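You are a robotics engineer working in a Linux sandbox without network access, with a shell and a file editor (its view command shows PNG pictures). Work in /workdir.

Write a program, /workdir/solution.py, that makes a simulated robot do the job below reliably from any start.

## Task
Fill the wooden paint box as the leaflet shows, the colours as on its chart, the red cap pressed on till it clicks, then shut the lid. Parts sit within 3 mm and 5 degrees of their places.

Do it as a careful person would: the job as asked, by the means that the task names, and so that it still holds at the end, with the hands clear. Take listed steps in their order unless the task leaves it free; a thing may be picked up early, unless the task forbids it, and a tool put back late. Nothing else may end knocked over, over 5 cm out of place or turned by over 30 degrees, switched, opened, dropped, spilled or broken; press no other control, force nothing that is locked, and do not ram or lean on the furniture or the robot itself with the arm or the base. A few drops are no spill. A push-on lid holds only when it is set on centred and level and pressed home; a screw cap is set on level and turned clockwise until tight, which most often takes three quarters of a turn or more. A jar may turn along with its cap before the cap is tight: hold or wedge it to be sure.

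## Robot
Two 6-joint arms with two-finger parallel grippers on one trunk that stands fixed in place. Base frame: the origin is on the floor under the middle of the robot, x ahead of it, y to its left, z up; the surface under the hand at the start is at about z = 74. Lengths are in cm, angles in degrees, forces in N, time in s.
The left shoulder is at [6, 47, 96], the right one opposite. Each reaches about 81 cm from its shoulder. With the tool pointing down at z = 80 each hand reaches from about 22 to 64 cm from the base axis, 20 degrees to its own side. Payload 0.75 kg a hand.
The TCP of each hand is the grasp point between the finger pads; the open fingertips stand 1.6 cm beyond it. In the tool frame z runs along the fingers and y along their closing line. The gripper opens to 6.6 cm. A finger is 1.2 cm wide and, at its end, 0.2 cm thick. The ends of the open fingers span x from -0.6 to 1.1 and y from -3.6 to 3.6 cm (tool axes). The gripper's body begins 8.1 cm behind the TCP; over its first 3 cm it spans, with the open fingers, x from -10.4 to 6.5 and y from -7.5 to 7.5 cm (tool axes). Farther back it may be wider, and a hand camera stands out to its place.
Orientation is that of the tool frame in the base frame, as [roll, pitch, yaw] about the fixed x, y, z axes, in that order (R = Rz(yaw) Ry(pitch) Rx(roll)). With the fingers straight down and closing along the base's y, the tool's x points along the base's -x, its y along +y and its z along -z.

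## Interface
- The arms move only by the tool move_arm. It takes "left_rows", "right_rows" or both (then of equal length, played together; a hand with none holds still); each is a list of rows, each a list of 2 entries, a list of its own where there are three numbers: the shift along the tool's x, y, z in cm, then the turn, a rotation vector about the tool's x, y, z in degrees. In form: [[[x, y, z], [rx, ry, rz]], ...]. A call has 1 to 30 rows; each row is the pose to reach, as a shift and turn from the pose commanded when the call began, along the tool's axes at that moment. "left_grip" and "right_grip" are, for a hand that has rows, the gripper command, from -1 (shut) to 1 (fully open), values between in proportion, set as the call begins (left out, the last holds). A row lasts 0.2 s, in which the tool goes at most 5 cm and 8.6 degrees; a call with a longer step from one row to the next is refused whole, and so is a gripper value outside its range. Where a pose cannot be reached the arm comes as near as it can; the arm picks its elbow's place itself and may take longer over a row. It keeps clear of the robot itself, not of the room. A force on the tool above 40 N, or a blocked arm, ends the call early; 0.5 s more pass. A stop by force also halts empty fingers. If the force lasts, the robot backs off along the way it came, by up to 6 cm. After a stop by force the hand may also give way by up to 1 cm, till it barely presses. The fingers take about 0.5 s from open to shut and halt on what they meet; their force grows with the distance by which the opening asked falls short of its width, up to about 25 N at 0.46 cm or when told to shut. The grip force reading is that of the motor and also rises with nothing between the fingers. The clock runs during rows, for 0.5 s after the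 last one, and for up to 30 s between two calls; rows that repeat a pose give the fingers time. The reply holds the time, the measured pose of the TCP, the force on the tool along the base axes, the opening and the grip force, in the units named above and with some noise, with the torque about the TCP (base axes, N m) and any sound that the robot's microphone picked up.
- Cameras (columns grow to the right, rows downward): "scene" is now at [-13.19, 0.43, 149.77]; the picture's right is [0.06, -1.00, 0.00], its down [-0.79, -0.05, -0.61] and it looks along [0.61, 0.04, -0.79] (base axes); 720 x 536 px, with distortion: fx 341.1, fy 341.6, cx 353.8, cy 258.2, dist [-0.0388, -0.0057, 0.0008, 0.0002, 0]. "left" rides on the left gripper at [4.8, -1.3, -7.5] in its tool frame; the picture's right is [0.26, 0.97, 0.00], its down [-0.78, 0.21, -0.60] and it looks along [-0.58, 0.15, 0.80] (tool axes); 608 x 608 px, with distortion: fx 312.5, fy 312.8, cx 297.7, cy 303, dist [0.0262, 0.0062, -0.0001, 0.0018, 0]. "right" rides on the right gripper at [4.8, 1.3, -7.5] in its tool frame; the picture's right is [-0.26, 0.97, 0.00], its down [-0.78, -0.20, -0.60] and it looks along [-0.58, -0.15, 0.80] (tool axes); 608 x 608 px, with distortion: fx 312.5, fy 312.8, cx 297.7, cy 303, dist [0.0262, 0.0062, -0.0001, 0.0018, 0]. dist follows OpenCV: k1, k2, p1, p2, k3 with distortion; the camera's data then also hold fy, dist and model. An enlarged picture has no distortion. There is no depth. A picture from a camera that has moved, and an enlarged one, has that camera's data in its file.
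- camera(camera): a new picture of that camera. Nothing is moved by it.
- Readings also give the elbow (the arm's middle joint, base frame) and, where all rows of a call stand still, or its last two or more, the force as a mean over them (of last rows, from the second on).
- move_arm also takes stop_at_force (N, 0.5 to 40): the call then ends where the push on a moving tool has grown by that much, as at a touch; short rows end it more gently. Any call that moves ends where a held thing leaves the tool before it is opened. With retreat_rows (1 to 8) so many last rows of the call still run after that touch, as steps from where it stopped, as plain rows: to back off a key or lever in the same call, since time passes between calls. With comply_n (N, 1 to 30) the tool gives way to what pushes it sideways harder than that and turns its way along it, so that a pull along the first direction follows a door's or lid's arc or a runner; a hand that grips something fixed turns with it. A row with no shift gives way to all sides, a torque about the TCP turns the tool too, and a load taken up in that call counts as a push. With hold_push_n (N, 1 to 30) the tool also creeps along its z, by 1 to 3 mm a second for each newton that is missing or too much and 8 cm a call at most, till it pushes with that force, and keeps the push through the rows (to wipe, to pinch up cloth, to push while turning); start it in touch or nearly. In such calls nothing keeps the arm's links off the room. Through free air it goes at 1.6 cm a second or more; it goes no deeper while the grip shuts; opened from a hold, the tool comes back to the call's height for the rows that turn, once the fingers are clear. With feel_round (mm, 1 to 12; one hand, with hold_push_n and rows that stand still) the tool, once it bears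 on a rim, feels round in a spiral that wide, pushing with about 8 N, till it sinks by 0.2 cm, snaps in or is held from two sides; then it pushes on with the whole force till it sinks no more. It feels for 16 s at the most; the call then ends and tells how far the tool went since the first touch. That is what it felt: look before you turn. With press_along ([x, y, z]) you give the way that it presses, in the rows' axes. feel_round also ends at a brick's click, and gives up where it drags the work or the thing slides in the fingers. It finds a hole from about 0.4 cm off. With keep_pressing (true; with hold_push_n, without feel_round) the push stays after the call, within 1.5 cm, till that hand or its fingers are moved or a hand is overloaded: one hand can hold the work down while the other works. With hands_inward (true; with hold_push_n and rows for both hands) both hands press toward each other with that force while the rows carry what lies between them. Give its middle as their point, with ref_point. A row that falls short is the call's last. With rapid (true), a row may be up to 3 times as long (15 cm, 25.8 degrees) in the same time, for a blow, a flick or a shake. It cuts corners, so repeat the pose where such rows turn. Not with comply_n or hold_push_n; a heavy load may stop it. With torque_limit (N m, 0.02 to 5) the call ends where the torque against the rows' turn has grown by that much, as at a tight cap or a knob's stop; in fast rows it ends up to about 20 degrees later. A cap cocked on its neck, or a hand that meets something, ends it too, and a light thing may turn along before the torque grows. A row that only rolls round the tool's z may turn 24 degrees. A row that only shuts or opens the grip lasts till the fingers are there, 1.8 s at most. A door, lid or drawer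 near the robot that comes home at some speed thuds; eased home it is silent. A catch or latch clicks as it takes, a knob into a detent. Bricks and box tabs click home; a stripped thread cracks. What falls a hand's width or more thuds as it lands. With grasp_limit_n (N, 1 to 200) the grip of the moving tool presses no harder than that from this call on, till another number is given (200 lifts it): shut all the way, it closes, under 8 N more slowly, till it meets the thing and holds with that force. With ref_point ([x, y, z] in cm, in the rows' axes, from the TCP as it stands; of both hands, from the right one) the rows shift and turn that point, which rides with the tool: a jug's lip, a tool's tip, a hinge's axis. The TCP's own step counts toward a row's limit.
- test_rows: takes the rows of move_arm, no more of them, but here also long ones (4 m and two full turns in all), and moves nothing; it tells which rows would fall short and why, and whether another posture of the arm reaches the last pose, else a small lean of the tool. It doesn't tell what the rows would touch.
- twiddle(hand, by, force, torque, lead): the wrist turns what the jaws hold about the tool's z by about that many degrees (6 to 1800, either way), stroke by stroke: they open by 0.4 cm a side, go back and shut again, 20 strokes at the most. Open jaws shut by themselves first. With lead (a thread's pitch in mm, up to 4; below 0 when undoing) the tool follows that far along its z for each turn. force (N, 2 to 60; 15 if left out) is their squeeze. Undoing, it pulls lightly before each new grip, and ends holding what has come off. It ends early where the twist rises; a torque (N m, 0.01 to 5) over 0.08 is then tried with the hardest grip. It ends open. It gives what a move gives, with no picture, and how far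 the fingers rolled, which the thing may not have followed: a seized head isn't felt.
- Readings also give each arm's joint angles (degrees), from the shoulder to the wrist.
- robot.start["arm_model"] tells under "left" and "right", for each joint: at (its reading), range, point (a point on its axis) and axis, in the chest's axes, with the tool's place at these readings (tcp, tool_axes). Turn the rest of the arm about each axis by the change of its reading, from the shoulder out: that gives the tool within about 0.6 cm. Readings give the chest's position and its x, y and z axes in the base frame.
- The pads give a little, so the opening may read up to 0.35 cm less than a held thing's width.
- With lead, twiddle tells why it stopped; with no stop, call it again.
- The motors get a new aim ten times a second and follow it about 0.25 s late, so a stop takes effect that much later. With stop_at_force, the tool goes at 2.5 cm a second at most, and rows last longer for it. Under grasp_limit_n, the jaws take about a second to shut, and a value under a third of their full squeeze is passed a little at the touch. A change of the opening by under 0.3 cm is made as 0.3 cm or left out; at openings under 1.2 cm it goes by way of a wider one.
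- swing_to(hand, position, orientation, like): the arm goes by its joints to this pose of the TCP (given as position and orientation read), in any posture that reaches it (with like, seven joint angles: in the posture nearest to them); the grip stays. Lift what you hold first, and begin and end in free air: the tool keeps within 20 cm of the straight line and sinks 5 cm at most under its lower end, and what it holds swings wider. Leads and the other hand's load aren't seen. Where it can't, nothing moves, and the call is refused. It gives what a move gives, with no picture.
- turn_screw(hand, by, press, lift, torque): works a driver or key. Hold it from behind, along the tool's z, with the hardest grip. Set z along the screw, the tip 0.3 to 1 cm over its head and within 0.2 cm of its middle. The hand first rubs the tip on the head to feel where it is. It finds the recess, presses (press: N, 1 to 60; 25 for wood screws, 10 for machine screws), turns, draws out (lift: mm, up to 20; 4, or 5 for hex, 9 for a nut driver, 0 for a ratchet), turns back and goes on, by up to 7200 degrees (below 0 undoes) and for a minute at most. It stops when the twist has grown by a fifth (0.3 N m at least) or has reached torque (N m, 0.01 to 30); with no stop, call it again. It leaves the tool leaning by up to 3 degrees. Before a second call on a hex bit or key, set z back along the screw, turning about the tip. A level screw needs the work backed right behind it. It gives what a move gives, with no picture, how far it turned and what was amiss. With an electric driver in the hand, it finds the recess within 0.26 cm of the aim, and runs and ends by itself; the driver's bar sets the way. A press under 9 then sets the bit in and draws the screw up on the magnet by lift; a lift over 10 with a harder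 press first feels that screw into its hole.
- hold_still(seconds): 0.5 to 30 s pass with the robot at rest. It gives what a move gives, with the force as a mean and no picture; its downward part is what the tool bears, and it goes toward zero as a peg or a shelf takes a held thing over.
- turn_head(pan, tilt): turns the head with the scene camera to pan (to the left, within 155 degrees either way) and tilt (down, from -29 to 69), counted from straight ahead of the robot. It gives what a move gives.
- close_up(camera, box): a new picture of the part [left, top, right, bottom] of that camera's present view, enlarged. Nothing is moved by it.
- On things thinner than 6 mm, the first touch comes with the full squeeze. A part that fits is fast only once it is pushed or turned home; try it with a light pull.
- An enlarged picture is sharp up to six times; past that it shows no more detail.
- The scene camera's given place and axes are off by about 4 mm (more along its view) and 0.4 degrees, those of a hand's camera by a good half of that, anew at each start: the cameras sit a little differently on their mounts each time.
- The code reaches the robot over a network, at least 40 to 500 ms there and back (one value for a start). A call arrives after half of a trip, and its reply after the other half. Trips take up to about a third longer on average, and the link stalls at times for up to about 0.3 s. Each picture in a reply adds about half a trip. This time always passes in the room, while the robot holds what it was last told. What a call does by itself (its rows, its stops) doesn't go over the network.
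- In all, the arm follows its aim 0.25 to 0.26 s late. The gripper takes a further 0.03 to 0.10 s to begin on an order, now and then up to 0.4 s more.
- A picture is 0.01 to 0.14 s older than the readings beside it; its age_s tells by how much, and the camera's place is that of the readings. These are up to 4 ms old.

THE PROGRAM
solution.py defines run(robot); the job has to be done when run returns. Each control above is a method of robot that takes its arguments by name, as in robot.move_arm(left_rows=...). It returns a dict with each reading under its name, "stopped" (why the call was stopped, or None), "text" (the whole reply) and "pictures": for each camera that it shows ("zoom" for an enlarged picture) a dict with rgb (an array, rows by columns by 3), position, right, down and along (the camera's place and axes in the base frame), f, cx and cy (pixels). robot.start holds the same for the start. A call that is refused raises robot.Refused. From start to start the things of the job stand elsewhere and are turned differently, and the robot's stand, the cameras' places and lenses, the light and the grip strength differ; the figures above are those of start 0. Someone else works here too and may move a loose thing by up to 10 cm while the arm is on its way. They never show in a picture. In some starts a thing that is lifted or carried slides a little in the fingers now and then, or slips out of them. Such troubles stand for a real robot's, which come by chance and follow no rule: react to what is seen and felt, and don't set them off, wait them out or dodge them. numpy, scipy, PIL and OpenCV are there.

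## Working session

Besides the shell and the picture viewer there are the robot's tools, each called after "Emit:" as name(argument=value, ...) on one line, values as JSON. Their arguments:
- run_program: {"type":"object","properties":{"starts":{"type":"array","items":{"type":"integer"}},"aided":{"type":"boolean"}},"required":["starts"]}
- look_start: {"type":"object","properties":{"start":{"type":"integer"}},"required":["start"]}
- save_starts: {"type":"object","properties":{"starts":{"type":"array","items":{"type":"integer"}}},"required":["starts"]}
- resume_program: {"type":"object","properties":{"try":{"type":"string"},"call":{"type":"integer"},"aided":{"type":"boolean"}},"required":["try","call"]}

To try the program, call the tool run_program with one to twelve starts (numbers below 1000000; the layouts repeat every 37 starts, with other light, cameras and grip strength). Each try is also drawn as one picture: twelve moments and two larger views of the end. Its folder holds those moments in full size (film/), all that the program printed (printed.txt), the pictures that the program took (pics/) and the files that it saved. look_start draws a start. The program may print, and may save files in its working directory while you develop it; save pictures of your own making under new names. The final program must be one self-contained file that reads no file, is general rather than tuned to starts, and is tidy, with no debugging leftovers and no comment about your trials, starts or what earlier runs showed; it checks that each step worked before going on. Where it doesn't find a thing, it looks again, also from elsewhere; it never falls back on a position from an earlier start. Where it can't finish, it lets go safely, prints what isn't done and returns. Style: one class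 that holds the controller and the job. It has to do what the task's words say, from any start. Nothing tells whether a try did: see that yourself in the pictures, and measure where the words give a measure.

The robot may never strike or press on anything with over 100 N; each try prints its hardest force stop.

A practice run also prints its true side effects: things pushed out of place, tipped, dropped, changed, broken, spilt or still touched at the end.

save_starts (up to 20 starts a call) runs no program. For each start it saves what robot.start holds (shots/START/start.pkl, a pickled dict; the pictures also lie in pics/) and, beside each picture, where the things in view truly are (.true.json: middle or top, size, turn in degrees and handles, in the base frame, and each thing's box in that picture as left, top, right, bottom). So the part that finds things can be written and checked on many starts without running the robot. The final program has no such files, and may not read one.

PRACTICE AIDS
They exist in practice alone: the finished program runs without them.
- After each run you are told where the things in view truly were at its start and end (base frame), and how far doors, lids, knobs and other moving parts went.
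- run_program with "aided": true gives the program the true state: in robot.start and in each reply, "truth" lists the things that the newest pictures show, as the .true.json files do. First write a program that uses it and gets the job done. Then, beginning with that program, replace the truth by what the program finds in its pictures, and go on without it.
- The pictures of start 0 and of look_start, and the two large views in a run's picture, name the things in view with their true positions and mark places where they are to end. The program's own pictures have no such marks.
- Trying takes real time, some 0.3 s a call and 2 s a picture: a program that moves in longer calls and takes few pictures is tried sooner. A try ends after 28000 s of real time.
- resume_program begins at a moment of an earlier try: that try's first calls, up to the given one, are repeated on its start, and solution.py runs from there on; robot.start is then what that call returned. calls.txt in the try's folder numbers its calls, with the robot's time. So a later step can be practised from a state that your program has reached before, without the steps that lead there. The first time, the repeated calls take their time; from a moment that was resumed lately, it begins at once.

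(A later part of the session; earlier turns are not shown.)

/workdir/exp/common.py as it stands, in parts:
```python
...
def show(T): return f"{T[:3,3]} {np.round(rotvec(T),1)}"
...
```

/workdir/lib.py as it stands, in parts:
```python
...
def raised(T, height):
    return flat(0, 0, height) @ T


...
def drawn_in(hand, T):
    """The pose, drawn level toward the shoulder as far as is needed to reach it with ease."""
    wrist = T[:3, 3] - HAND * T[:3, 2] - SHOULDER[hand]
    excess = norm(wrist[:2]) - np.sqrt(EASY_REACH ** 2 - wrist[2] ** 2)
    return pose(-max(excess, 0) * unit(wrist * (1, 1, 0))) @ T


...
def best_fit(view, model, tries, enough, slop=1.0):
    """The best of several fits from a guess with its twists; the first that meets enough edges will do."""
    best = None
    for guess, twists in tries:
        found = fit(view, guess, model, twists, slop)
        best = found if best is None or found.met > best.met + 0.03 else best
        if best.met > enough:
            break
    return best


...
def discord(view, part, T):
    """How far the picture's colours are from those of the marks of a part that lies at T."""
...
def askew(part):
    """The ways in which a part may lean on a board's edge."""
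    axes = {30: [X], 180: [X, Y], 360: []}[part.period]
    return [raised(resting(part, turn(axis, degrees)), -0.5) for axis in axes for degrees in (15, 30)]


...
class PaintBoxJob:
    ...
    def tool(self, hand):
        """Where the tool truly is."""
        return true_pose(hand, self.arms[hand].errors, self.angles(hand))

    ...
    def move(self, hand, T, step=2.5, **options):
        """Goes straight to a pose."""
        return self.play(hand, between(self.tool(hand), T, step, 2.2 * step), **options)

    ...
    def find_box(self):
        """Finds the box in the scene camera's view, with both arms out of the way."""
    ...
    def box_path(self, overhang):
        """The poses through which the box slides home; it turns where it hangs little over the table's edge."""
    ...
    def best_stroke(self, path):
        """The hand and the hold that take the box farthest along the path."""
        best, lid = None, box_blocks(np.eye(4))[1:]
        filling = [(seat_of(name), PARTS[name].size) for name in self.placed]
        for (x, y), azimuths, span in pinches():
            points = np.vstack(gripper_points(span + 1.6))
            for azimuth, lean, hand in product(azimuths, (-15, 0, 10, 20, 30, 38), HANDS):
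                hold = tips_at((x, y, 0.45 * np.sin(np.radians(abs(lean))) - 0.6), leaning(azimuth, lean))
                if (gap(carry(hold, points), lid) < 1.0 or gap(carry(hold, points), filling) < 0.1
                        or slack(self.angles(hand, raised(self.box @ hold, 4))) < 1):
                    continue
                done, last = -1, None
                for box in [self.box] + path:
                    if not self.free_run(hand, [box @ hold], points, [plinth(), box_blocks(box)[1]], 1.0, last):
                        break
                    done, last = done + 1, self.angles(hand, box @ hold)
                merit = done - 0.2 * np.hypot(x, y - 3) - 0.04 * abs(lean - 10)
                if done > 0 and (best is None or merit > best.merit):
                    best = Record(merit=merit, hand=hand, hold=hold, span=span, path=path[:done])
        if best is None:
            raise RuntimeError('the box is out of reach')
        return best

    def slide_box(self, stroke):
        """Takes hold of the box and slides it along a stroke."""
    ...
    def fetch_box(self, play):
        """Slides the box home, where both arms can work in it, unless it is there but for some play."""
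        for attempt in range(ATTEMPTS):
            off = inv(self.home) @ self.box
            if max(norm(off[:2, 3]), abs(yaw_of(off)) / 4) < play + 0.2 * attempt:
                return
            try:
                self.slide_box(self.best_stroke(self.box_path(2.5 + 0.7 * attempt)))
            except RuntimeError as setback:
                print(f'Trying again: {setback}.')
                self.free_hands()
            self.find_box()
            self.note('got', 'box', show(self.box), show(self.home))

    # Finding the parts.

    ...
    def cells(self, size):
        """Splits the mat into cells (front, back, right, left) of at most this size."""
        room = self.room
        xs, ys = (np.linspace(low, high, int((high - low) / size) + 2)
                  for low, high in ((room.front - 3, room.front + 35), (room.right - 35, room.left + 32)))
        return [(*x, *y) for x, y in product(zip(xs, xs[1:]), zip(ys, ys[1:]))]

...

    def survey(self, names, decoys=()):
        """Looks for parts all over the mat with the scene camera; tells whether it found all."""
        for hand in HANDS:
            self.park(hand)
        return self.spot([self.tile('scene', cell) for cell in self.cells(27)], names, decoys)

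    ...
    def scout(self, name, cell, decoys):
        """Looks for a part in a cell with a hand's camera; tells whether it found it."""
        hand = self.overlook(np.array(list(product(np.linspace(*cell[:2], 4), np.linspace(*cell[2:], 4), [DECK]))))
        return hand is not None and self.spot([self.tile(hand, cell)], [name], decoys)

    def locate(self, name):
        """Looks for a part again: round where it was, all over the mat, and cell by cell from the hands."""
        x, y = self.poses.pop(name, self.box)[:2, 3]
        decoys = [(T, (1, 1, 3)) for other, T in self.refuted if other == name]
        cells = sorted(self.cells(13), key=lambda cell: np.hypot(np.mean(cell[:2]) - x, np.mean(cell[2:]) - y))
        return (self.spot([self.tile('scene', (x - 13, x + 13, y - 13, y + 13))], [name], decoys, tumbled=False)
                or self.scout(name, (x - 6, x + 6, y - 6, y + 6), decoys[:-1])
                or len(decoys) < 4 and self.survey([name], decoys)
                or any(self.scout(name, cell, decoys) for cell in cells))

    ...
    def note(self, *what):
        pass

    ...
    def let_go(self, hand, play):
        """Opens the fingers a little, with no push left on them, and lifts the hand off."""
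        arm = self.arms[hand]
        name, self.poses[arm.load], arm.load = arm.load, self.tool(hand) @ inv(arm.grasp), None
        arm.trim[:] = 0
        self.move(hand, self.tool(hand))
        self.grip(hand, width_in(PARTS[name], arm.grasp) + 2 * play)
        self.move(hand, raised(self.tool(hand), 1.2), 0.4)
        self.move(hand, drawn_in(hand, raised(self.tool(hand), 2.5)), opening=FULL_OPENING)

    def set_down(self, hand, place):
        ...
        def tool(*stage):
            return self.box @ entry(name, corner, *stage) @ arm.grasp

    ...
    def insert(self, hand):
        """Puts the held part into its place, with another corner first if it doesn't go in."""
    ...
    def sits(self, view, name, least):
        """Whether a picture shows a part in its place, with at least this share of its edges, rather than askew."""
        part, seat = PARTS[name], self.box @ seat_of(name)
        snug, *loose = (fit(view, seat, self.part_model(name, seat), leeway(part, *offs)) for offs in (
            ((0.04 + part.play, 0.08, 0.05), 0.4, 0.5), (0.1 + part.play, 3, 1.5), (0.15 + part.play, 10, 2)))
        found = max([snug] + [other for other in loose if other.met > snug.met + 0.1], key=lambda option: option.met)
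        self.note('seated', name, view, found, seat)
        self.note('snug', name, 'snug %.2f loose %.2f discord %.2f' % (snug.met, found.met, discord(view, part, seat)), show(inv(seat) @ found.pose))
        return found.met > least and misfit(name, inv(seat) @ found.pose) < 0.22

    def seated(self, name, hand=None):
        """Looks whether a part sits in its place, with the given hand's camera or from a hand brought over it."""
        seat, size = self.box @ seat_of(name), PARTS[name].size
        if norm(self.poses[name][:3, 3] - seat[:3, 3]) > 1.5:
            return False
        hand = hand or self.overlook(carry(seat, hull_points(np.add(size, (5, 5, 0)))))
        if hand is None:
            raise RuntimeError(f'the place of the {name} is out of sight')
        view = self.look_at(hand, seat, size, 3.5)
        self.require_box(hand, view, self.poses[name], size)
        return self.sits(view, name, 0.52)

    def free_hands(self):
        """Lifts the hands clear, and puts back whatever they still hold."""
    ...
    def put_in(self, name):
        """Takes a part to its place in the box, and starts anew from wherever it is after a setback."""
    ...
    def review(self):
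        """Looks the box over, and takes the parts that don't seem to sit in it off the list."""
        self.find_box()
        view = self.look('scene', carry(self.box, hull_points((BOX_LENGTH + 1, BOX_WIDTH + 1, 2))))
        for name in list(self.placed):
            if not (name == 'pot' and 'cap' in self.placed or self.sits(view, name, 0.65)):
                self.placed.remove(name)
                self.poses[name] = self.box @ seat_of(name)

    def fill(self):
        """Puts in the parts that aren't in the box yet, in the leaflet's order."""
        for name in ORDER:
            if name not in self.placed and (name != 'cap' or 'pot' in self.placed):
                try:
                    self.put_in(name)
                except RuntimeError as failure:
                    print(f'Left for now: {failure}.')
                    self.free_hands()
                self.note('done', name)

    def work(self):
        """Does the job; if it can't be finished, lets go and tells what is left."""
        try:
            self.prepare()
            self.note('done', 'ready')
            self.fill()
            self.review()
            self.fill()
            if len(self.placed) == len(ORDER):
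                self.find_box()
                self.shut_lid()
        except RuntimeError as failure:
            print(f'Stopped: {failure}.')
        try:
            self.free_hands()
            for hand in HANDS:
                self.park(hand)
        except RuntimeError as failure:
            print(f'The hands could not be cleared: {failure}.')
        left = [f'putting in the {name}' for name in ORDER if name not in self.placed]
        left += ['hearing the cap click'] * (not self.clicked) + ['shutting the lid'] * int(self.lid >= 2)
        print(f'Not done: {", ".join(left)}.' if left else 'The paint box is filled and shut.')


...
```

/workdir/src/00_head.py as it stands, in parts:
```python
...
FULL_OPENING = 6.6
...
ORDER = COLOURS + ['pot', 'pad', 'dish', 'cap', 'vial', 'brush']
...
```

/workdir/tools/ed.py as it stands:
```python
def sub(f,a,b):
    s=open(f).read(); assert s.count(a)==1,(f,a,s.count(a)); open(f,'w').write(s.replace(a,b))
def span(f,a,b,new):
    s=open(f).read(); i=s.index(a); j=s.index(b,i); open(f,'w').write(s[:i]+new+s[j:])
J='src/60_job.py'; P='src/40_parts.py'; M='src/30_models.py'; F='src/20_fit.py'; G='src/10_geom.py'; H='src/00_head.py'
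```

```bash
cd /workdir; cat src/30_models.py src/40_parts.py; cat exp/common.py exp/full.py tools/build.sh
```

```text
def lid_frame(angle):
    """The lid's frame in the box's: on the hinge, y toward the back of the shut lid, z its top."""
    return pose((0, BOX_WIDTH / 2, 0), turn(X, -angle))


def pocket_outlines():
    """Corners of the straight-sided pockets."""
    shapes = {name: rectangle(*POCKETS[name]) for name in POCKETS if name not in ('pot', 'brush')}
    a, b, c, d = rectangle(*POCKETS['brush'])
    e, f, g, h = rectangle(*FINGER_RECESS)
    shapes['brush'] = [a, (e[0], a[1]), e, f, (f[0], a[1]), b, c, (g[0], c[1]), g, h, (h[0], c[1]), d]
    return shapes


def deck_edges(eye, filled=(), step=0.25):
    """The edges of the box's lower half that show from the eye, but for the filled pockets' rims."""
    edges = [outline(corners, 0, 1, step=step) for name, corners in pocket_outlines().items()
             if name not in filled]
    if 'pot' not in filled:
        edges.append(ring(*POCKETS['pot'][:2], 0, POCKETS['pot'][2] / 2, 1, int(10 / step)))
    rim = outline(rectangle(0, 0, BOX_LENGTH, BOX_WIDTH), 0, -1, step=step)
    edges = np.vstack(edges + [rim[rim[:, 1] < BOX_WIDTH / 2 - 0.1]])
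    lid = lid_frame(LID_OPEN) @ pose((0, -BOX_WIDTH / 2, 0))
    return edges[~behind(edges[:, :3], eye, lid, (BOX_LENGTH, BOX_WIDTH, LID_DEPTH), 0.1)]


def box_blocks(box, angle=LID_OPEN):
    """The box's lower half and its lid as blocks."""
    return [(box @ pose((0, 0, -BOX_HEIGHT)), (BOX_LENGTH, BOX_WIDTH, BOX_HEIGHT)),
            (box @ lid_frame(angle) @ pose((0, -BOX_WIDTH / 2, 0)), (BOX_LENGTH, BOX_WIDTH + 0.6, LID_DEPTH))]


def cast_of(view, box):
    """A camera's gain for red, green and blue, from how it shows the wood of the empty deck."""
    points = carry(box, list(product(np.arange(-13, 13.1, 0.4), np.arange(-7, 6.5, 0.4), [0])))
    uv = pixels(view, [points])
    shown = showing(view, uv)[0] & ~behind(points, view.pose[:3, 3], *box_blocks(box)[1], 0.5)
    colours = sample(view.image, uv)[0][shown] + 1
    unclipped = colours[colours.max(1) <= max(250, colours.max(1).min())]
    return np.median(unclipped / unclipped[:, 1:2], 0) * np.percentile(colours[:, 1], 75) / WOOD


def lid_walls(box, angle):
    """The hollow lid as blocks: its panel, its front wall and its side walls."""
    lid = box @ lid_frame(angle) @ pose((0, -BOX_WIDTH / 2, 0))
    sides = [(lid @ pose((side * BOX_LENGTH / 2, 0, 0)), (1.6, BOX_WIDTH, LID_DEPTH)) for side in (-1, 1)]
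    return sides + [(lid @ pose((0, 0, LID_DEPTH - 0.8)), (BOX_LENGTH, BOX_WIDTH, 1.2)),
                    (lid @ pose((0, -BOX_WIDTH / 2 - 0.2, 0)), (BOX_LENGTH, 2.0, LID_DEPTH))]


def tab_hold(angle, azimuth, lean):
    """The tool's pose in the box's frame that pinches the lid's tab, the wrist leaning to the front."""
    R = leaning(azimuth, lean if azimuth == 270 else -lean)
    return tips_at(carry(lid_frame(angle), TAB), R) @ pose(0.75 * Z)


def plinth():
    """The block that the arms stand on, with the margin that the robot keeps from it."""
    return pose((PLINTH_FRONT - 40, 0, PLINTH_TOP - 20)), (80, 200, 20)


def finger_section(back, opening, side):
    """Corners of a finger's cross-section this far behind its tip, in the tool frame."""
    inner, outer = opening / 2 + 0.09 * back, opening / 2 + 0.14 + 0.44 * back
    low, high = TIP[0] - 0.5 - 0.35 * back, TIP[0] + 0.5 + 0.2 * back
    return np.array([[x, side * y, TIP[2] - back] for x, y in ((low, inner), (high, inner), (high, outer), (low, outer))])


def finger_edges(eye):
    """The outline of the open fingers' ends as the hand's camera sees it."""
    edges = []
    for side in (-1, 1):
        tip, root = finger_section(0, FULL_OPENING, side), finger_section(3.2, FULL_OPENING, side)
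        edges += [line(tip[2], root[2], step=0.1), line(tip[0], root[0], step=0.1), line(tip[0], tip[1], step=0.05)]
    return np.vstack(edges)


def gripper_points(opening):
    """Points on the fingers and points on the gripper's body, in the tool frame."""
    sections = [finger_section(back, opening, side) for side in (-1, 1) for back in (0, 0.4, 0.8, 1.3, 2, 3, 4.5, 6.5)]
    fingers = np.vstack(sections + [(s + np.roll(s, 1, 0)) / 2 for s in sections])

    def grid(xs, ys, zs):
        return np.stack(np.meshgrid(xs, ys, zs), -1).reshape(-1, 3)

    return fingers, np.vstack([grid(np.linspace(-3.3, 3.3, 5), np.linspace(-7.5, 7.5, 7), [-8.1, -9.6, -11]),
                               grid([-10.4, -8, -5.5], [-2.5, 0, 2.5], [-10, -13, -15.5]),
                               grid([4, 6.5], [-2.6, 0, 2.6], [-7, -9.5]),
                               grid([-3.5, 3.5], [-3.5, 0, 3.5], [-13.5, -16, -18.5, -21, -23.5])])


def finger_shapes(tool, opening):
    """The corners of the convex pieces that the fingers are made of."""
    shapes = []
    for side in (-1, 1):
        shapes.append(np.vstack([finger_section(back, opening, side) for back in (0, 7.5)]))
        shapes.append([[x, side * (opening / 2 + y), z] for x in (-1, 2.3) for y in (1.2, 4) for z in (-3.4, -6)])
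    return [carry(tool, shape) for shape in shapes]


def mask_of(view, shapes):
    """Where convex shapes hide the picture."""
    mask = np.zeros(view.image.shape[:2], np.float32)
    for points in shapes:
        hull = cv2.convexHull(pixels(view, points).astype(np.float32))
        cv2.fillConvexPoly(mask, np.rint(hull).astype(np.int32), 1.0)
    return cv2.dilate(mask, np.ones((2 * int(1 + view.focal[0] / 300) + 1,) * 2, np.uint8))


def pinches():
    """Where the fingers can take hold of the empty box: the tips' place, the azimuths, the span."""
    sites = [((POCKETS[name][0], POCKETS[name][1]), (90, -90), 3.3) for name in COLOURS[1:5] + COLOURS[7:11]]
    sites += [((-11.575, y), (90, -90), 3.85) for y in (4.35, -0.95)]
    return sites + [((POCKETS[name][0], -5.2), (0, 180), 4.6) for name in COLOURS[6:] + ['pad']]


def tips_at(point, R):
    """The tool's pose with these axes that has its fingertips at the point."""
    return pose(point, R) @ pose(-TIP)


def solid(profile, core=(0, 0), frame=np.eye(4), step=0.08, crease=0.6):
    """The edge model of a body whose level sections lie a radius outside a core rectangle.

    The profile runs from the underside's middle to the top's: rows of radius, height and the
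    shade of the surface up to the next row (1 light, -1 dark, 0 either).
    """
    radius, height, shade = np.array(profile, float).T
    angles = np.radians(np.add.outer(np.arange(4) * 90, np.linspace(0, 90, 13)).ravel())
    out = np.column_stack([np.cos(angles), np.sin(angles), 0 * angles])
    centres = np.repeat([(i * core[0], j * core[1], 0) for i, j in ((1, 1), (-1, 1), (-1, -1), (1, -1))], 13, 0)
    corners = centres + radius[:, None, None] * out + height[:, None, None] * Z
    middle = unit(out + np.roll(out, -1, 0))
    normals = unit(np.diff(height)[:, None, None] * middle - np.diff(radius)[:, None, None] * Z)
    shades = np.broadcast_to(shade[:-1, None, None], normals.shape)
    rings = [corners[1:-1], np.roll(corners, -1, 1)[1:-1], normals[:-1], normals[1:], shades[:-1], shades[1:]]
    ribs = [corners[:-1], corners[1:], np.roll(normals, 1, 1), normals, shades, shades]
    table = np.vstack([np.stack(edges, 2).reshape(-1, 6, 3) for edges in (rings, ribs)])
    ends = np.cumsum(norm(table[:, 1] - table[:, 0]))
    marks = np.arange(step / 2, ends[-1], step)
    index = np.searchsorted(ends, marks)
    start, end, normal1, normal2, shade1, shade2 = table[index].transpose(1, 0, 2)
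    along = unit(end - start)
    points = end - (ends[index] - marks)[:, None] * along
    outward = unit(normal1 + normal2)
    marked = (shade1 != shade2)[:, 0] | ((normal1 * normal2).sum(1) < crease)
    onward = np.cross(outward, along) * np.sign(shade2 - shade1)

    def edges(eye):
        sight = unit(carry(inv(frame), eye) - points)
        front1, front2 = (normal1 * sight).sum(1) > 0, (normal2 * sight).sum(1) > 0
        lighter = np.where((front1 & front2)[:, None], onward, -outward * np.where(front1[:, None], shade1, shade2))
        probes = points + np.array([0.3, 0.7, 1.2])[:, None, None] * sight
        hidden = (norm(np.maximum(np.abs(probes[..., :2]) - core, 0))
                  < np.interp(probes[..., 2], height, radius, 0, 0) - 0.05).any(0)
        shown = ((front1 != front2) | front1 & marked) & ~hidden
        return moved(frame, np.column_stack([points, along, lighter])[shown])

    return edges


def block(size, place, step):
    """The edge model of a block that stands on a place."""
    return solid([(0, 0, 0), (0.05, 0, 0), (0.05, size[2], 0), (0, size[2], 0)],
                 (size[0] / 2 - 0.05, size[1] / 2 - 0.05), pose(place), step)


LID_PIECES = (block((BOX_LENGTH, BOX_WIDTH, LID_DEPTH), (0, -BOX_WIDTH / 2, 0), 0.2),
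              block((TAB_WIDTH, 1.2, 0.3), (0, -BOX_WIDTH - 0.6, 0.95), 0.1))


def lid_edges(eye):
    return np.vstack([piece(eye) for piece in LID_PIECES])


def lying(radius):
    """The frame of a round part that lies along x."""
    return pose(radius * Z, turn(Y, 90))


def with_wells(body):
    """The mixing dish's edges: its body's and the rims of its two oval wells."""
    well = ring(0, 0, 1.7, 1.0, count=60) * np.tile([1.36, 1.25, 1], 3)
    wells = np.vstack([moved(pose(x * X), well) for x in (-1.55, 1.55)])
    return lambda eye: np.vstack([body(eye), wells]) if eye[2] > 3 else body(eye)


def on_top(colours, *points):
    """Marks on a part's upper side."""
    return [(np.array(point), Z, colours) for point in points]


def round_about(colours, size, under=None):
    """Marks in the middle of a part's sides, and on its underside."""
    sides = [(way * size / 2 + size[2] / 2 * Z, way, colours) for way in (X, Y, -X, -Y)]
    return sides + [(y * size[1] * Y, -Z, under or colours) for y in (-0.25, 0.25)]


def with_sheen(colour):
    """A glossy colour as it looks in the shade, where it mirrors the room."""
    return tuple(0.65 * np.array(colour) + 22)


def pan(paints):
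    """A paint pan that holds one of these paints."""
    size = (2.4, 3.8, 1.7)
    return Record(size=size, period=180, azimuths=SQUARE, pinch=1.25, force=200, bite=0.3, play=0.05,
                  marks=on_top(paints, (0, -1, 1.7), (0, 1, 1.7)) + round_about(WHITE, size),
                  edges=solid([(0, 0, 0), (0.16, 0, 0), (0.16, 1.7, 1), (0.06, 1.7, -1), (0, 1.7, 0)], (1.04, 1.74)))


PAINTS = dict(yellow=(238, 203, 41), orange=(220, 118, 46), red=(195, 56, 53), pink=(228, 141, 170),
              purple=(117, 73, 158), blue=(57, 76, 190), teal=(51, 152, 152), green=(74, 145, 60),
              beige=(212, 174, 133), brown=(108, 66, 47), grey=(140, 141, 147), black=(51, 50, 50))
WHITE, CREAM = ((250, 250, 250),), ((250, 245, 228),)
BLACK, STEEL = ((56, 55, 58),), ((70, 71, 76), (130, 132, 138))
FOAM, RED = ((243, 203, 114), (235, 175, 90)), ((180, 52, 45), (230, 85, 85), (246, 130, 130))
SQUARE, ROUND = (0, 90, 180, 270), range(0, 360, 30)
LEANS = np.arange(-135, 136, 7.5)
ANY_PAN = pan(tuple(PAINTS.values()))
PARTS = {name: pan((paint, with_sheen(paint))) for name, paint in PAINTS.items()}
PARTS['pot'] = Record(size=(3.2, 3.2, 2.0), period=30, azimuths=ROUND, pinch=0.85, force=200, bite=0.3, play=0.05,
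                      marks=on_top(STEEL, (0, -0.6, 2), (0, 0.6, 2)) + round_about(STEEL + ((170, 140, 105), (120, 150, 135)), (3.2, 3.2, 1.6)),
                      edges=solid([(0, 0, 0), (1.6, 0, 0), (1.6, 1.3, 0), (1.4, 1.3, 0), (1.4, 1.84, 0),
                                   (1.29, 2, 0), (0, 2, 0)], crease=0.95))
PARTS['pad'] = Record(size=(2.6, 3.8, 1.9), period=180, azimuths=SQUARE, pinch=1.05, force=4, bite=0.45, play=0.05,
                      marks=on_top(FOAM, (0, -1.1, 1.9), (0, 1.1, 1.9)) + round_about(FOAM, (2.6, 3.8, 1.9)),
                      edges=solid([(0, 0, 0), (0.15, 0.04, 0), (0.26, 0.15, 0), (0.3, 0.3, 0), (0.3, 1.6, 0),
                                   (0.26, 1.75, 0), (0.15, 1.86, 0), (0, 1.9, 0), (-0.1, 1.9, 0)], (1.0, 1.6)))
PARTS['dish'] = Record(size=(6.6, 3.8, 1.7), period=180, azimuths=(0, 180), pinch=1.15, force=200, bite=0.3, play=0.05,
                       marks=on_top(WHITE, (0, 1.3, 1.7), (0, -1.3, 1.7), (2.7, 1.3, 1.7), (-2.7, -1.3, 1.7))
                       + round_about(WHITE, (6.6, 3.8, 1.7)),
                       edges=with_wells(solid([(0, 0, 1), (0.03, 0, 1), (0.03, 1.7, 1), (0, 1.7, 1)], (3.27, 1.87))))
PARTS['cap'] = Record(size=(3.3, 3.3, 1.0), period=30, azimuths=ROUND, pinch=0.35, force=200, bite=0.3, play=0.05,
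                      marks=on_top(RED, (1, 0, 1), (-0.5, 0.9, 1), (-0.5, -0.9, 1)) + round_about(RED, (3.3, 3.3, 1.0)),
                      edges=solid([(0, 0, 0), (1.655, 0, 0), (1.655, 0.92, 0), (1.56, 1.02, 0.1), (0, 1.02, 0)]))
PARTS['vial'] = Record(size=(6.0, 1.8, 1.8), period=360, azimuths=(0, 180), pinch=0.6, force=200, bite=0.55, play=0.2,
                       marks=on_top(CREAM, (-1.6, 0, 1.7), (0, 0, 1.7)) + on_top(STEEL, (2.4, 0, 1.7)),
                       edges=solid([(0, -3, 0), (0.79, -3, 0), (0.91, -2.85, 0), (0.92, -2.21, 1), (0.92, 0.61, 0),
                                    (0.9, 1.1, 0), (0.77, 1.69, -1), (0.89, 1.69, -1), (0.89, 2.93, -1), (0.82, 3, -1),
                                    (0, 3, 0)], frame=lying(0.9)))
PARTS['brush'] = Record(size=(15.4, 1.15, 1.15), period=360, azimuths=(0, 180), pinch=0.3, force=200, bite=0.65, play=0.2,
                        marks=on_top(BLACK, (-3, 0, 0.6), (2, 0, 0.6)) + on_top(WHITE + CREAM, (4, 0, 0.9))
                        + on_top(((82, 63, 54),), (6, 0, 0.6)),
                        edges=solid([(0, -7.7, -1), (0.37, -7.7, -1), (0.52, -5, -1), (0.56, -2, -1), (0.58, 2.97, 0),
                                     (0.53, 5, -1), (0.5, 5.9, -1), (0.29, 6.8, -1), (0.03, 7.7, 0)],
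                                    frame=lying(0.575), step=0.15))


def marks_at(part, T):
    """The marks of a part that lies at T, darker where they face away from the sky."""
    marks = []
    for point, normal, colours in part.marks:
        light = 1.0 if T[2, :3] @ normal > 0.6 else 0.55
        marks.append((carry(T, point), T[:3, :3] @ normal, tuple(tuple(light * np.array(c)) for c in colours)))
    return marks


def discord(view, part, T):
    """How far the picture's colours are from those of the marks of a part that lies at T."""
    offs = []
    for point, _, colours in facing(marks_at(part, T), view.pose[:3, 3]):
        patch = pixels(view, [[point + (x, y, 0) for x, y in product((-0.1, 0, 0.1), repeat=2)]])
        if showing(view, patch).all():
            offs.append(min(0.6, unlike(np.median(sample(view.image, patch)[0], 0), colours, view.cast)))
    return np.mean(offs or [0.3])


def leeway(part, shifts, tilt, yaw):
    """How far a part may be off, without the turn that a round one doesn't show."""
    turns = (tilt * (part.period != 360), tilt, yaw * (part.period != 30))
    return freedom(pose(part.size[2] / 2 * Z), shifts, turns)


def resting(part, R):
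    """The pose of a part with these axes that touches level ground, with its middle over the origin."""
    return pose(np.abs(R[2]) @ part.size / 2 * Z, R) @ pose(-part.size[2] / 2 * Z)


def attitudes(part):
    """The ways in which a part may lie on level ground: upright, upside down, on a side."""
    if part.period == 360:
        return [np.eye(4)]
    sides = [axis for axis, length in ((X, part.size[1]), (Y, part.size[0])) if length < 2.5 * part.size[2]]
    return [resting(part, R) for R in [np.eye(3), turn(X, 180)] + [turn(axis, 90) for axis in sides[:1 + (part.period != 30)]]]


def askew(part):
    """The ways in which a part may lean on a board's edge."""
    axes = {30: [X], 180: [X, Y], 360: []}[part.period]
    return [raised(resting(part, turn(axis, degrees)), -0.5) for axis in axes for degrees in (15, 30)]


def guesses_of(view, area, part, rest, count):
    """The likeliest poses in an area of a part that lies in an attitude."""
    span = part.period if abs(rest[2, 2]) > 0.99 else 360
    found = search(view, lambda eye: moved(rest, part.edges(carry(inv(rest), eye))[::3]), area, TABLE + 0.5,
                   np.arange(0, span, 30 if span == 30 else min(7.5, 45 / part.size[0])), 6, count,
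                   marks_at(part, rest), carry(rest, hull_points(part.size))[:, 2].max())
    return [Record(pose=guess.pose @ rest, score=guess.score, view=view) for guess in found]


def sightings(tiles, part, rest, count, taken):
    """The likeliest poses in tiles (view, area) of parts of one shape and attitude, but for those on the taken blocks."""
    guesses = [guess for tile in tiles for guess in guesses_of(*tile, part, rest, count)]
    found, middle = [], part.size[2] / 2 * Z
    level = inv(rest) @ pose(carry(rest, middle))
    for guess in sorted(guesses, key=lambda guess: -guess.score):
        spot, view = carry(guess.pose, middle), guess.view
        if len(found) == count or gap(spot[None], taken) < 0.4 or any(norm(seen.spot - spot) < 2 for seen in found):
            continue
        seen = fit(view, guess.pose, part.edges, freedom(level, (0.2, 0.2, 0.1), (0, 0, 3)))
        if seen.met < 0.8:
            tilted = fit(view, seen.pose, part.edges, leeway(part, 0.2, 10, 5))
            seen = tilted if tilted.met > seen.met + 0.1 else seen
        shown = showing(view, pixels(view, [carry(seen.pose, hull_points(part.size))])).mean()
        rarity = np.interp(tilt_of(rest), (0, 15, 30, 90), (0, 0.06, 0.08, 0.25))
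        found.append(Record(pose=seen.pose, spot=carry(seen.pose, middle), view=view,
                            merit=seen.met * shown + guess.score - rarity))
    return found


def rolls_of(part, T):
    """The poses that look like T: a part that lies on its round side may be rolled."""
    if part.period != 360:
        return [T]
    across = unit(np.cross(Z, T[:3, 0]))
    middle = part.size[2] / 2 * Z
    level = pose(carry(T, middle), np.column_stack([T[:3, 0], across, np.cross(T[:3, 0], across)]))
    return [level @ pose(R=turn(X, roll)) @ pose(-middle) for roll in range(-30, 31, 6)]


def grasp_of(part, azimuth, lean):
    """The tool's pose in a part's frame."""
    height = part.pinch if abs(lean) < 90 else part.size[2] - part.pinch
    return tips_at(height * Z, leaning(azimuth, lean))


def width_in(part, grasp):
    """How wide a part is between the fingers."""
    return part.size[0] if part.period == 30 else part.size[np.abs(grasp[:3, 1]).argmax()]


def seat_of(name):
    """A part's pose in the box's frame once it is in its place."""
    if name == 'cap':
        return seat_of('pot') @ pose((PARTS['pot'].size[2] - NECK_HEIGHT) * Z)
    return pose((*POCKETS[name][:2], -POCKET_DEPTH))


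def way_of(name, corner):
    """The level direction in which a part is pushed to find the side of its place."""
    way = np.array([corner[0], corner[1] * (PARTS[name].period != 360), 0.0])
    return unit(way) if PARTS[name].period == 30 else way


def low_corner(name, corner):
    """The point of a part that goes first: a corner that finds the pocket's wall, or the cap's side that hooks the neck."""
    return way_of(name, corner) * PARTS[name].size * (-0.5 if name == 'cap' else 0.5)


def depth_of(name):
    return NECK_HEIGHT if name == 'cap' else POCKET_DEPTH


def entry(name, corner, shift, depth, share=1.0):
    """A part's pose in the box's frame on its way in: shifted toward its stop, one corner at a depth, tilted by a share."""
    part, low = PARTS[name], low_corner(name, corner)
    rise = 0.6 if name == 'cap' else part.bite + 0.1
    tilt = turn(np.cross(Z, 2 * low * rise / np.square(part.size)), np.degrees(share))
    return seat_of(name) @ pose(shift * way_of(name, corner) + (depth_of(name) - depth) * Z) @ about(low, tilt)


def misfit(name, off):
    """How far a part that is off its seat by this pose lies beyond its play, or sticks up."""
    part = PARTS[name]
    rim = np.array(list(product((-0.5, 0.5), (-0.5, 0.5), [0]))) * part.size
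    aside = carry(off, part.size[2] / 2 * Z)[:2]
    return max(np.abs(aside).max() - part.play, np.abs(carry(off, rim)[:, 2]).max() / 1.5)

import pickle, time, base64, zlib
np.set_printoptions(precision=2,suppress=True,linewidth=200)
def show(T): return f"{T[:3,3]} {np.round(rotvec(T),1)}"
class J(PaintBoxJob):
    n=0
    def truth(s,name):
        t=[t for t in s.state.get('truth',[]) if name in t['name']]
        return t[0] if t else None
    def t(s): return s.state['clock']
    def dump(s,f):
        pickle.dump({k:v for k,v in vars(s).items() if k not in('robot','state','lenses','log')},open(f,'wb'))
    def say(s,*a):
        open('log.txt','a').write(f"{s.t():6.1f} #{s.n} "+' '.join(str(x) for x in a)+'\n')
    def call(s,control,**a):
        r=PaintBoxJob.call(s,control,**a); s.n+=1
        if r.get('stopped'): s.say('STOP',control,r['stopped'])
        for l in r['text'].split(chr(10)):
            if 'heard' in l: s.say('SOUND',l)
            elif not l.startswith(('left_','right_','chest','head','clock')) and control not in ('camera','close_up') and 'joints allow' not in l and l.strip(): s.say('TEXT',l[:200])
        return r
    def send(s,hand,aims,opening=None,**o):
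        q0=s.angles(hand); a0=backward(hand,s.arms[hand].aim)
        try: return PaintBoxJob.send(s,hand,aims,opening,**o)
        finally:
            import sys
            f=sys._getframe(1); who=[]
            for _ in range(4): who.append(f.f_code.co_name); f=f.f_back
            pickle.dump((s.n,hand,who,q0,a0,[backward(hand,T) for T in aims[-4:]],s.angles(hand),s.arms[hand].load,s.state[hand+'_contact_force']),open('moves.pkl','ab'))
    def note(s,kind,name,*a):
        if kind in('sight','load','box','seated'):
            view,f,guess=a; d=inv(guess)@f.pose
            s.say(kind,name,show(d),'met %.2f n %d'%(f.met,f.count),'disc %.2f'%discord(view,PARTS[name],f.pose) if name in PARTS else '', 'tilt %.0f'%tilt_of(f.pose) if tilt_of(f.pose)>8 else '')
            pickle.dump((kind,name,{k:v for k,v in vars(view).items() if k not in('image','hidden')},guess,f.pose,s.box,list(s.placed),{h:s.opening(h) for h in HANDS}),open('notes.pkl','ab'))
            im=view.image.clip(0,255).astype(np.uint8)[...,::-1].copy()
            if hasattr(f,'edges'):
                for p,h in zip(pixels(view,carry(f.pose,f.edges[:,:3])),f.hit): cv2.circle(im,tuple(int(x) for x in np.rint(p*8)),10,(0,255,0) if h else (0,0,255),-1,cv2.LINE_AA,3)
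            cv2.imwrite(f'n{s.n:04d}_{kind}_{name}.jpg',im)
        elif kind=='stage':
            hand,what,corner=a; T=inv(s.box)@s.tool(hand)@inv(s.arms[hand].grasp); d=inv(seat_of(name))@T
            low=low_corner(name,corner)
            s.say(what,name,corner,'corner',carry(d,low)-low-[0,0,depth_of(name)],'rot',np.round(rotvec(d),1),'F',s.state[hand+'_contact_force'],'w',s.opening(hand),'q',s.angles(hand).round(0),'trim',s.arms[hand].trim)
        elif kind=='plan':
            p=a[0]; g=p.grasp; s.say('PLAN',name,p.hand,'az %.0f lean %.0f'%(np.degrees(np.arctan2(g[1,1],g[0,1]))+90,-np.degrees(np.arcsin(g[2,0]))),'cost %.1f'%p.cost,'stage',None if p.place is None else p.place[:2,3])
        elif kind=='merit':
            for n in name:
                o=sorted((o for o in a[0] if o[1]==n),key=lambda o:-o[0])[:3]
                if o and o[0][0]<.75: s.say(kind,n,*['%.2f %s tilt %.0f |'%(m,f.spot,tilt_of(f.pose)) for m,_,f in o])
        elif kind=='done': s.dump(f'state_{s.n}_{name}.pkl')
        elif kind=='grip': s.say(kind,name,show(a[0]))
        else: s.say(kind,name,*a)
def resumed(robot,blob):
    st=dict(robot.start); pics={}
    for c in ('scene','left','right'): r=robot.camera(camera=c); pics[c]=r['pictures'][c]
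    st.update(r); st['pictures']=pics
    class R:
        start=st
        def __getattr__(s,k): return getattr(robot,k)
    j=J(R()); vars(j).update(pickle.loads(zlib.decompress(base64.b64decode(blob))))
    return j
def run(robot):
    J(robot).work()
#!/bin/bash
# build.sh [experiment file]: joins the parts into solution.py
cd /workdir; cat src/*.py > lib.py; cp lib.py solution.py
if [ -n "$1" ]; then cat "$@" >> solution.py; fi
python3 -c "import ast;ast.parse(open('solution.py').read())"
```

```bash
cd /workdir; cp -r src /tmp/src_bak_040; cat > /tmp/e1.py <<'EOF'
import sys; sys.path.insert(0,'tools')
from ed import *
sub(J,"""        self.move(hand, raised(self.tool(hand), 1.2), 0.4)
        self.move(hand, drawn_in(hand, raised(self.tool(hand), 2.5)), opening=FULL_OPENING)
""","""        self.move(hand, raised(self.tool(hand), 2.5), 0.4)
        self.move(hand, drawn_in(hand, raised(self.tool(hand), 1.2)), opening=FULL_OPENING)
""")
sub(J,"""    def fill(self):
        \"\"\"Puts in the parts that aren't in the box yet, in the leaflet's order.\"\"\"
        for name in ORDER:
            if name not in self.placed and (name != 'cap' or 'pot' in self.placed):
                try:
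                    self.put_in(name)
                except RuntimeError as failure:
                    print(f'Left for now: {failure}.')
                    self.free_hands()
                self.note('done', name)
""","""    def fill(self, names):
        \"\"\"Puts these parts in, in their order, then looks the box over and sees to those that don't sit in it.\"\"\"
        for again in (False, True, True):
            if again:
                self.review()
            if set(names) <= set(self.placed):
                return
            for name in names:
                if name not in self.placed and (name != 'cap' or 'pot' in self.placed):
                    try:
                        self.put_in(name)
                    except RuntimeError as failure:
                        print(f'Left for now: {failure}.')
                        self.free_hands()
                    self.note('done', name)
""")
sub(J,"""            self.fill()
            self.review()
            self.fill()
""","""            self.fill(ORDER[:ORDER.index('cap')])
            self.fill(ORDER)
""")
sub(J,"""    def survey(self, names, decoys=()):""","""    def survey(self, names, decoys=(), tumbled=True):""")
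sub(J,"""for cell in self.cells(27)], names, decoys)""","""for cell in self.cells(27)], names, decoys, tumbled)""")
sub(J,"""                or self.scout(name, (x - 6""","""                or self.survey([name], decoys, tumbled=False)
                or self.scout(name, (x - 6""")
sub(J,"""        if best is None:
            raise RuntimeError('the box is out of reach')
        return best
""","""        return best
""")
sub(J,"""The hand and the hold that take the box farthest along the path.""","""The hand and the hold that take the box farthest along the path, if there are any.""")
sub(J,"""            try:
                self.slide_box(self.best_stroke(self.box_path(2.5 + 0.7 * attempt)))
            except RuntimeError as setback:
                print(f'Trying again: {setback}.')
                self.free_hands()
            self.find_box()
            self.note('got', 'box', show(self.box), show(self.home))
""","""            stroke = self.best_stroke(self.box_path(2.5 + 0.7 * attempt))
            if stroke is None:
                continue
            try:
                self.slide_box(stroke)
            except RuntimeError as setback:
                print(f'Trying again: {setback}.')
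                self.free_hands()
            self.find_box()
            self.note('got', 'box', show(self.box), show(self.home))
        self.home = self.box
""")
EOF
python3 /tmp/e1.py; cat /tmp/bash_jobs.1000/26feb4674a8b/stdout; ps aux | grep sits | head -3; ls /tmp/bash_jobs.1000/26feb4674a8b/
```

```text
pid
stderr
stdout
waiter
```

```bash
cd /workdir; ls runs | grep -E '^(034|037|040)' | wc -l; for i in $(seq 110); do [ -f /tmp/bash_jobs.1000/26feb4674a8b/rc ] && break; sleep 5; done; cat /tmp/bash_jobs.1000/26feb4674a8b/stdout
```

```text
23
scene
 yellow  pos 23 met [0.79 0.8 ] disc [0.12 0.13] m-d [0.69 0.71] | neg 3 met [0.79 0.82] m-d [0.44 0.48]
 orange  pos 23 met [0.74 0.79] disc [0.11 0.12] m-d [0.67 0.69] | neg 0 met [] m-d []
 red     pos 23 met [0.65 0.71] disc [0.14 0.14] m-d [0.57 0.59] | neg 0 met [] m-d []
 pink    pos 23 met [0.83 0.86] disc [0.09 0.12] m-d [0.77 0.78] | neg 1 met [0.32] m-d [0.]
 purple  pos 23 met [0.8  0.83] disc [0.11 0.11] m-d [0.73 0.74] | neg 1 met [0.2] m-d [-0.33]
 blue    pos 23 met [0.74 0.78] disc [0.14 0.15] m-d [0.66 0.68] | neg 1 met [0.26] m-d [-0.27]
 teal    pos 23 met [0.75 0.82] disc [0.1 0.1] m-d [0.7  0.74] | neg 2 met [0.77 0.78] m-d [0.28 0.29]
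 green   pos 23 met [0.63 0.77] disc [0.12 0.12] m-d [0.54 0.68] | neg 0 met [] m-d []
 beige   pos 22 met [0.84 0.85] disc [0.09 0.09] m-d [0.78 0.79] | neg 0 met [] m-d []
 brown   pos 22 met [0.56 0.76] disc [0.11 0.11] m-d [0.48 0.68] | neg 0 met [] m-d []
 grey    pos 23 met [0.83 0.85] disc [0.09 0.09] m-d [0.77 0.8 ] | neg 0 met [] m-d []
 black   pos 23 met [0.71 0.71] disc [0.12 0.14] m-d [0.6  0.62] | neg 0 met [] m-d []
 pot     pos 0 met [] disc [] m-d [] | neg 2 met [0.44 0.61] m-d [0.12 0.35]
 pad     pos 23 met [0.68 0.76] disc [0.1 0.1] m-d [0.59 0.66] | neg 3 met [0.79 0.87] m-d [0.53 0.63]
 dish    pos 23 met [0.64 0.73] disc [0.08 0.09] m-d [0.58 0.68] | neg 3 met [0.61 0.63] m-d [0.22 0.28]
 cap     pos 21 met [0.79 0.81] disc [0.15 0.15] m-d [0.65 0.66] | neg 6 met [0.31 0.41] m-d [0.   0.07]
 vial    pos 22 met [0.74 0.77] disc [0.07 0.09] m-d [0.67 0.73] | neg 19 met [0.64 0.64] m-d [0.28 0.33]
 brush   pos 20 met [0.52 0.53] disc [0.09 0.09] m-d [0.47 0.49] | neg 23 met [0.69 0.8 ] m-d [0.36 0.43]
hand
 yellow  pos 23 met [0.78 0.79] disc [0.18 0.21] m-d [0.57 0.67] | neg 0 met [] m-d []
 orange  pos 23 met [0.77 0.84] disc [0.17 0.22] m-d [0.6  0.74] | neg 12 met [0.49 0.49] m-d [0.13 0.15]
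 red     pos 23 met [0.62 0.72] disc [0.17 0.18] m-d [0.53 0.53] | neg 11 met [0.59 0.61] m-d [0.1 0.1]
 pink    pos 23 met [0.83 0.84] disc [0.1 0.1] m-d [0.74 0.75] | neg 13 met [0.63 0.64] m-d [0.32 0.35]
 purple  pos 23 met [0.69 0.71] disc [0.14 0.15] m-d [0.57 0.63] | neg 21 met [0.63 0.66] m-d [0.03 0.07]
 blue    pos 23 met [0.63 0.67] disc [0.15 0.17] m-d [0.51 0.59] | neg 22 met [0.64 0.67] m-d [0.07 0.22]
 teal    pos 23 met [0.76 0.78] disc [0.1  0.11] m-d [0.66 0.7 ] | neg 5 met [0.56 0.64] m-d [-0.04  0.04]
 green   pos 24 met [0.71 0.71] disc [0.11 0.13] m-d [0.62 0.62] | neg 18 met [0.59 0.59] m-d [0.08 0.09]
 beige   pos 22 met [0.84 0.84] disc [0.09 0.19] m-d [0.77 0.8 ] | neg 35 met [0.71 0.78] m-d [0.6  0.64]
 brown   pos 23 met [0.6  0.63] disc [0.13 0.15] m-d [0.53 0.55] | neg 33 met [0.73 0.75] m-d [0.57 0.69]
 grey    pos 23 met [0.84 0.84] disc [0.09 0.11] m-d [0.8 0.8] | neg 27 met [0.73 0.8 ] m-d [0.37 0.43]
 black   pos 23 met [0.54 0.55] disc [0.12 0.12] m-d [0.48 0.49] | neg 34 met [0.69 0.7 ] m-d [0.32 0.35]
 pot     pos 22 met [0.69 0.72] disc [0.09 0.09] m-d [0.61 0.66] | neg 50 met [0.56 0.58] m-d [0.22 0.23]
 pad     pos 23 met [0.58 0.72] disc [0.12 0.14] m-d [0.49 0.64] | neg 9 met [0.86 0.86] m-d [0.62 0.63]
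 dish    pos 23 met [0.79 0.82] disc [0.09 0.1 ] m-d [0.75 0.75] | neg 5 met [0.52 0.57] m-d [0.2  0.24]
 cap     pos 23 met [0.71 0.71] disc [0.13 0.14] m-d [0.63 0.63] | neg 31 met [0.67 0.89] m-d [0.19 0.83]
 vial    pos 24 met [0.68 0.69] disc [0.1  0.11] m-d [0.59 0.61] | neg 88 met [0.76 0.76] m-d [0.49 0.71]
 brush   pos 32 met [0.51 0.55] disc [0.11 0.12] m-d [0.45 0.47] | neg 100 met [0.59 0.73] m-d [0.32 0.56]
('034_start168', 'right', 'brush') [0.61 0.63 0.1 ] ics/805_zoom
('034_start172', 'scene', 'purple') [0.91 0.18 0.09] ics/757_zoom
('034_start172', 'scene', 'cap') [0.79 0.24 0.12] ics/757_zoom
('034_start172', 'scene', 'vial') [0.87 0.36 0.04] ics/757_zoom
('034_start181', 'scene', 'brush') [0.81 0.25 0.03] ics/856_zoom
('037_start185', 'right', 'dish') [0.39 0.55 0.24] ics/604_zoom
('037_start187', 'right', 'pad') [0.88 0.3  0.09] ics/627_zoom
('037_start188', 'right', 'brush') [0.77 0.27 0.07] ics/727_zoom
('037_start189', 'scene', 'cap') [0.89 0.19 0.09] ics/711_zoom
('037_start199', 'right', 'pad') [0.96 0.43 0.11] ics/615_zoom
('037_start199', 'left', 'pad') [0.82 0.41 0.11] ics/620_zoom
('040_start1016', 'scene', 'brush') [0.75 0.27 0.09] ics/751_zoom
('040_start1017', 'right', 'cap') [0.64 0.86 0.07] ics/632_zoom
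('040_start1017', 'left', 'cap') [0.78 0.69 0.03] ics/638_zoom
('040_start1017', 'left', 'cap') [0.68 0.57 0.03] ics/684_zoom
('040_start1017', 'left', 'cap') [0.83 0.63 0.1 ] ics/729_zoom
('040_start1017', 'scene', 'pot') [0.33 0.22 0.46] ics/905_zoom
```

```bash
cd /workdir; cat > /tmp/e2.py <<'EOF'
import sys; sys.path.insert(0,'tools')
from ed import *
sub(J,"""Whether a picture shows a part in its place, with at least this share of its edges, rather than askew.""","""Whether a picture shows a part level in its place, its edges and colours matching at least this well.""")
sub(J,"return found.met > least and misfit","return found.met - discord(view, part, found.pose) > least and misfit")
sub(J,"self.sits(view, name, 0.52)","self.sits(view, name, 0.4)")
sub(J,"self.sits(view, name, 0.65)","self.sits(view, name, 0.45)")
EOF
python3 /tmp/e2.py; tools/build.sh exp/common.py exp/full.py
```

```text
(no output)
```

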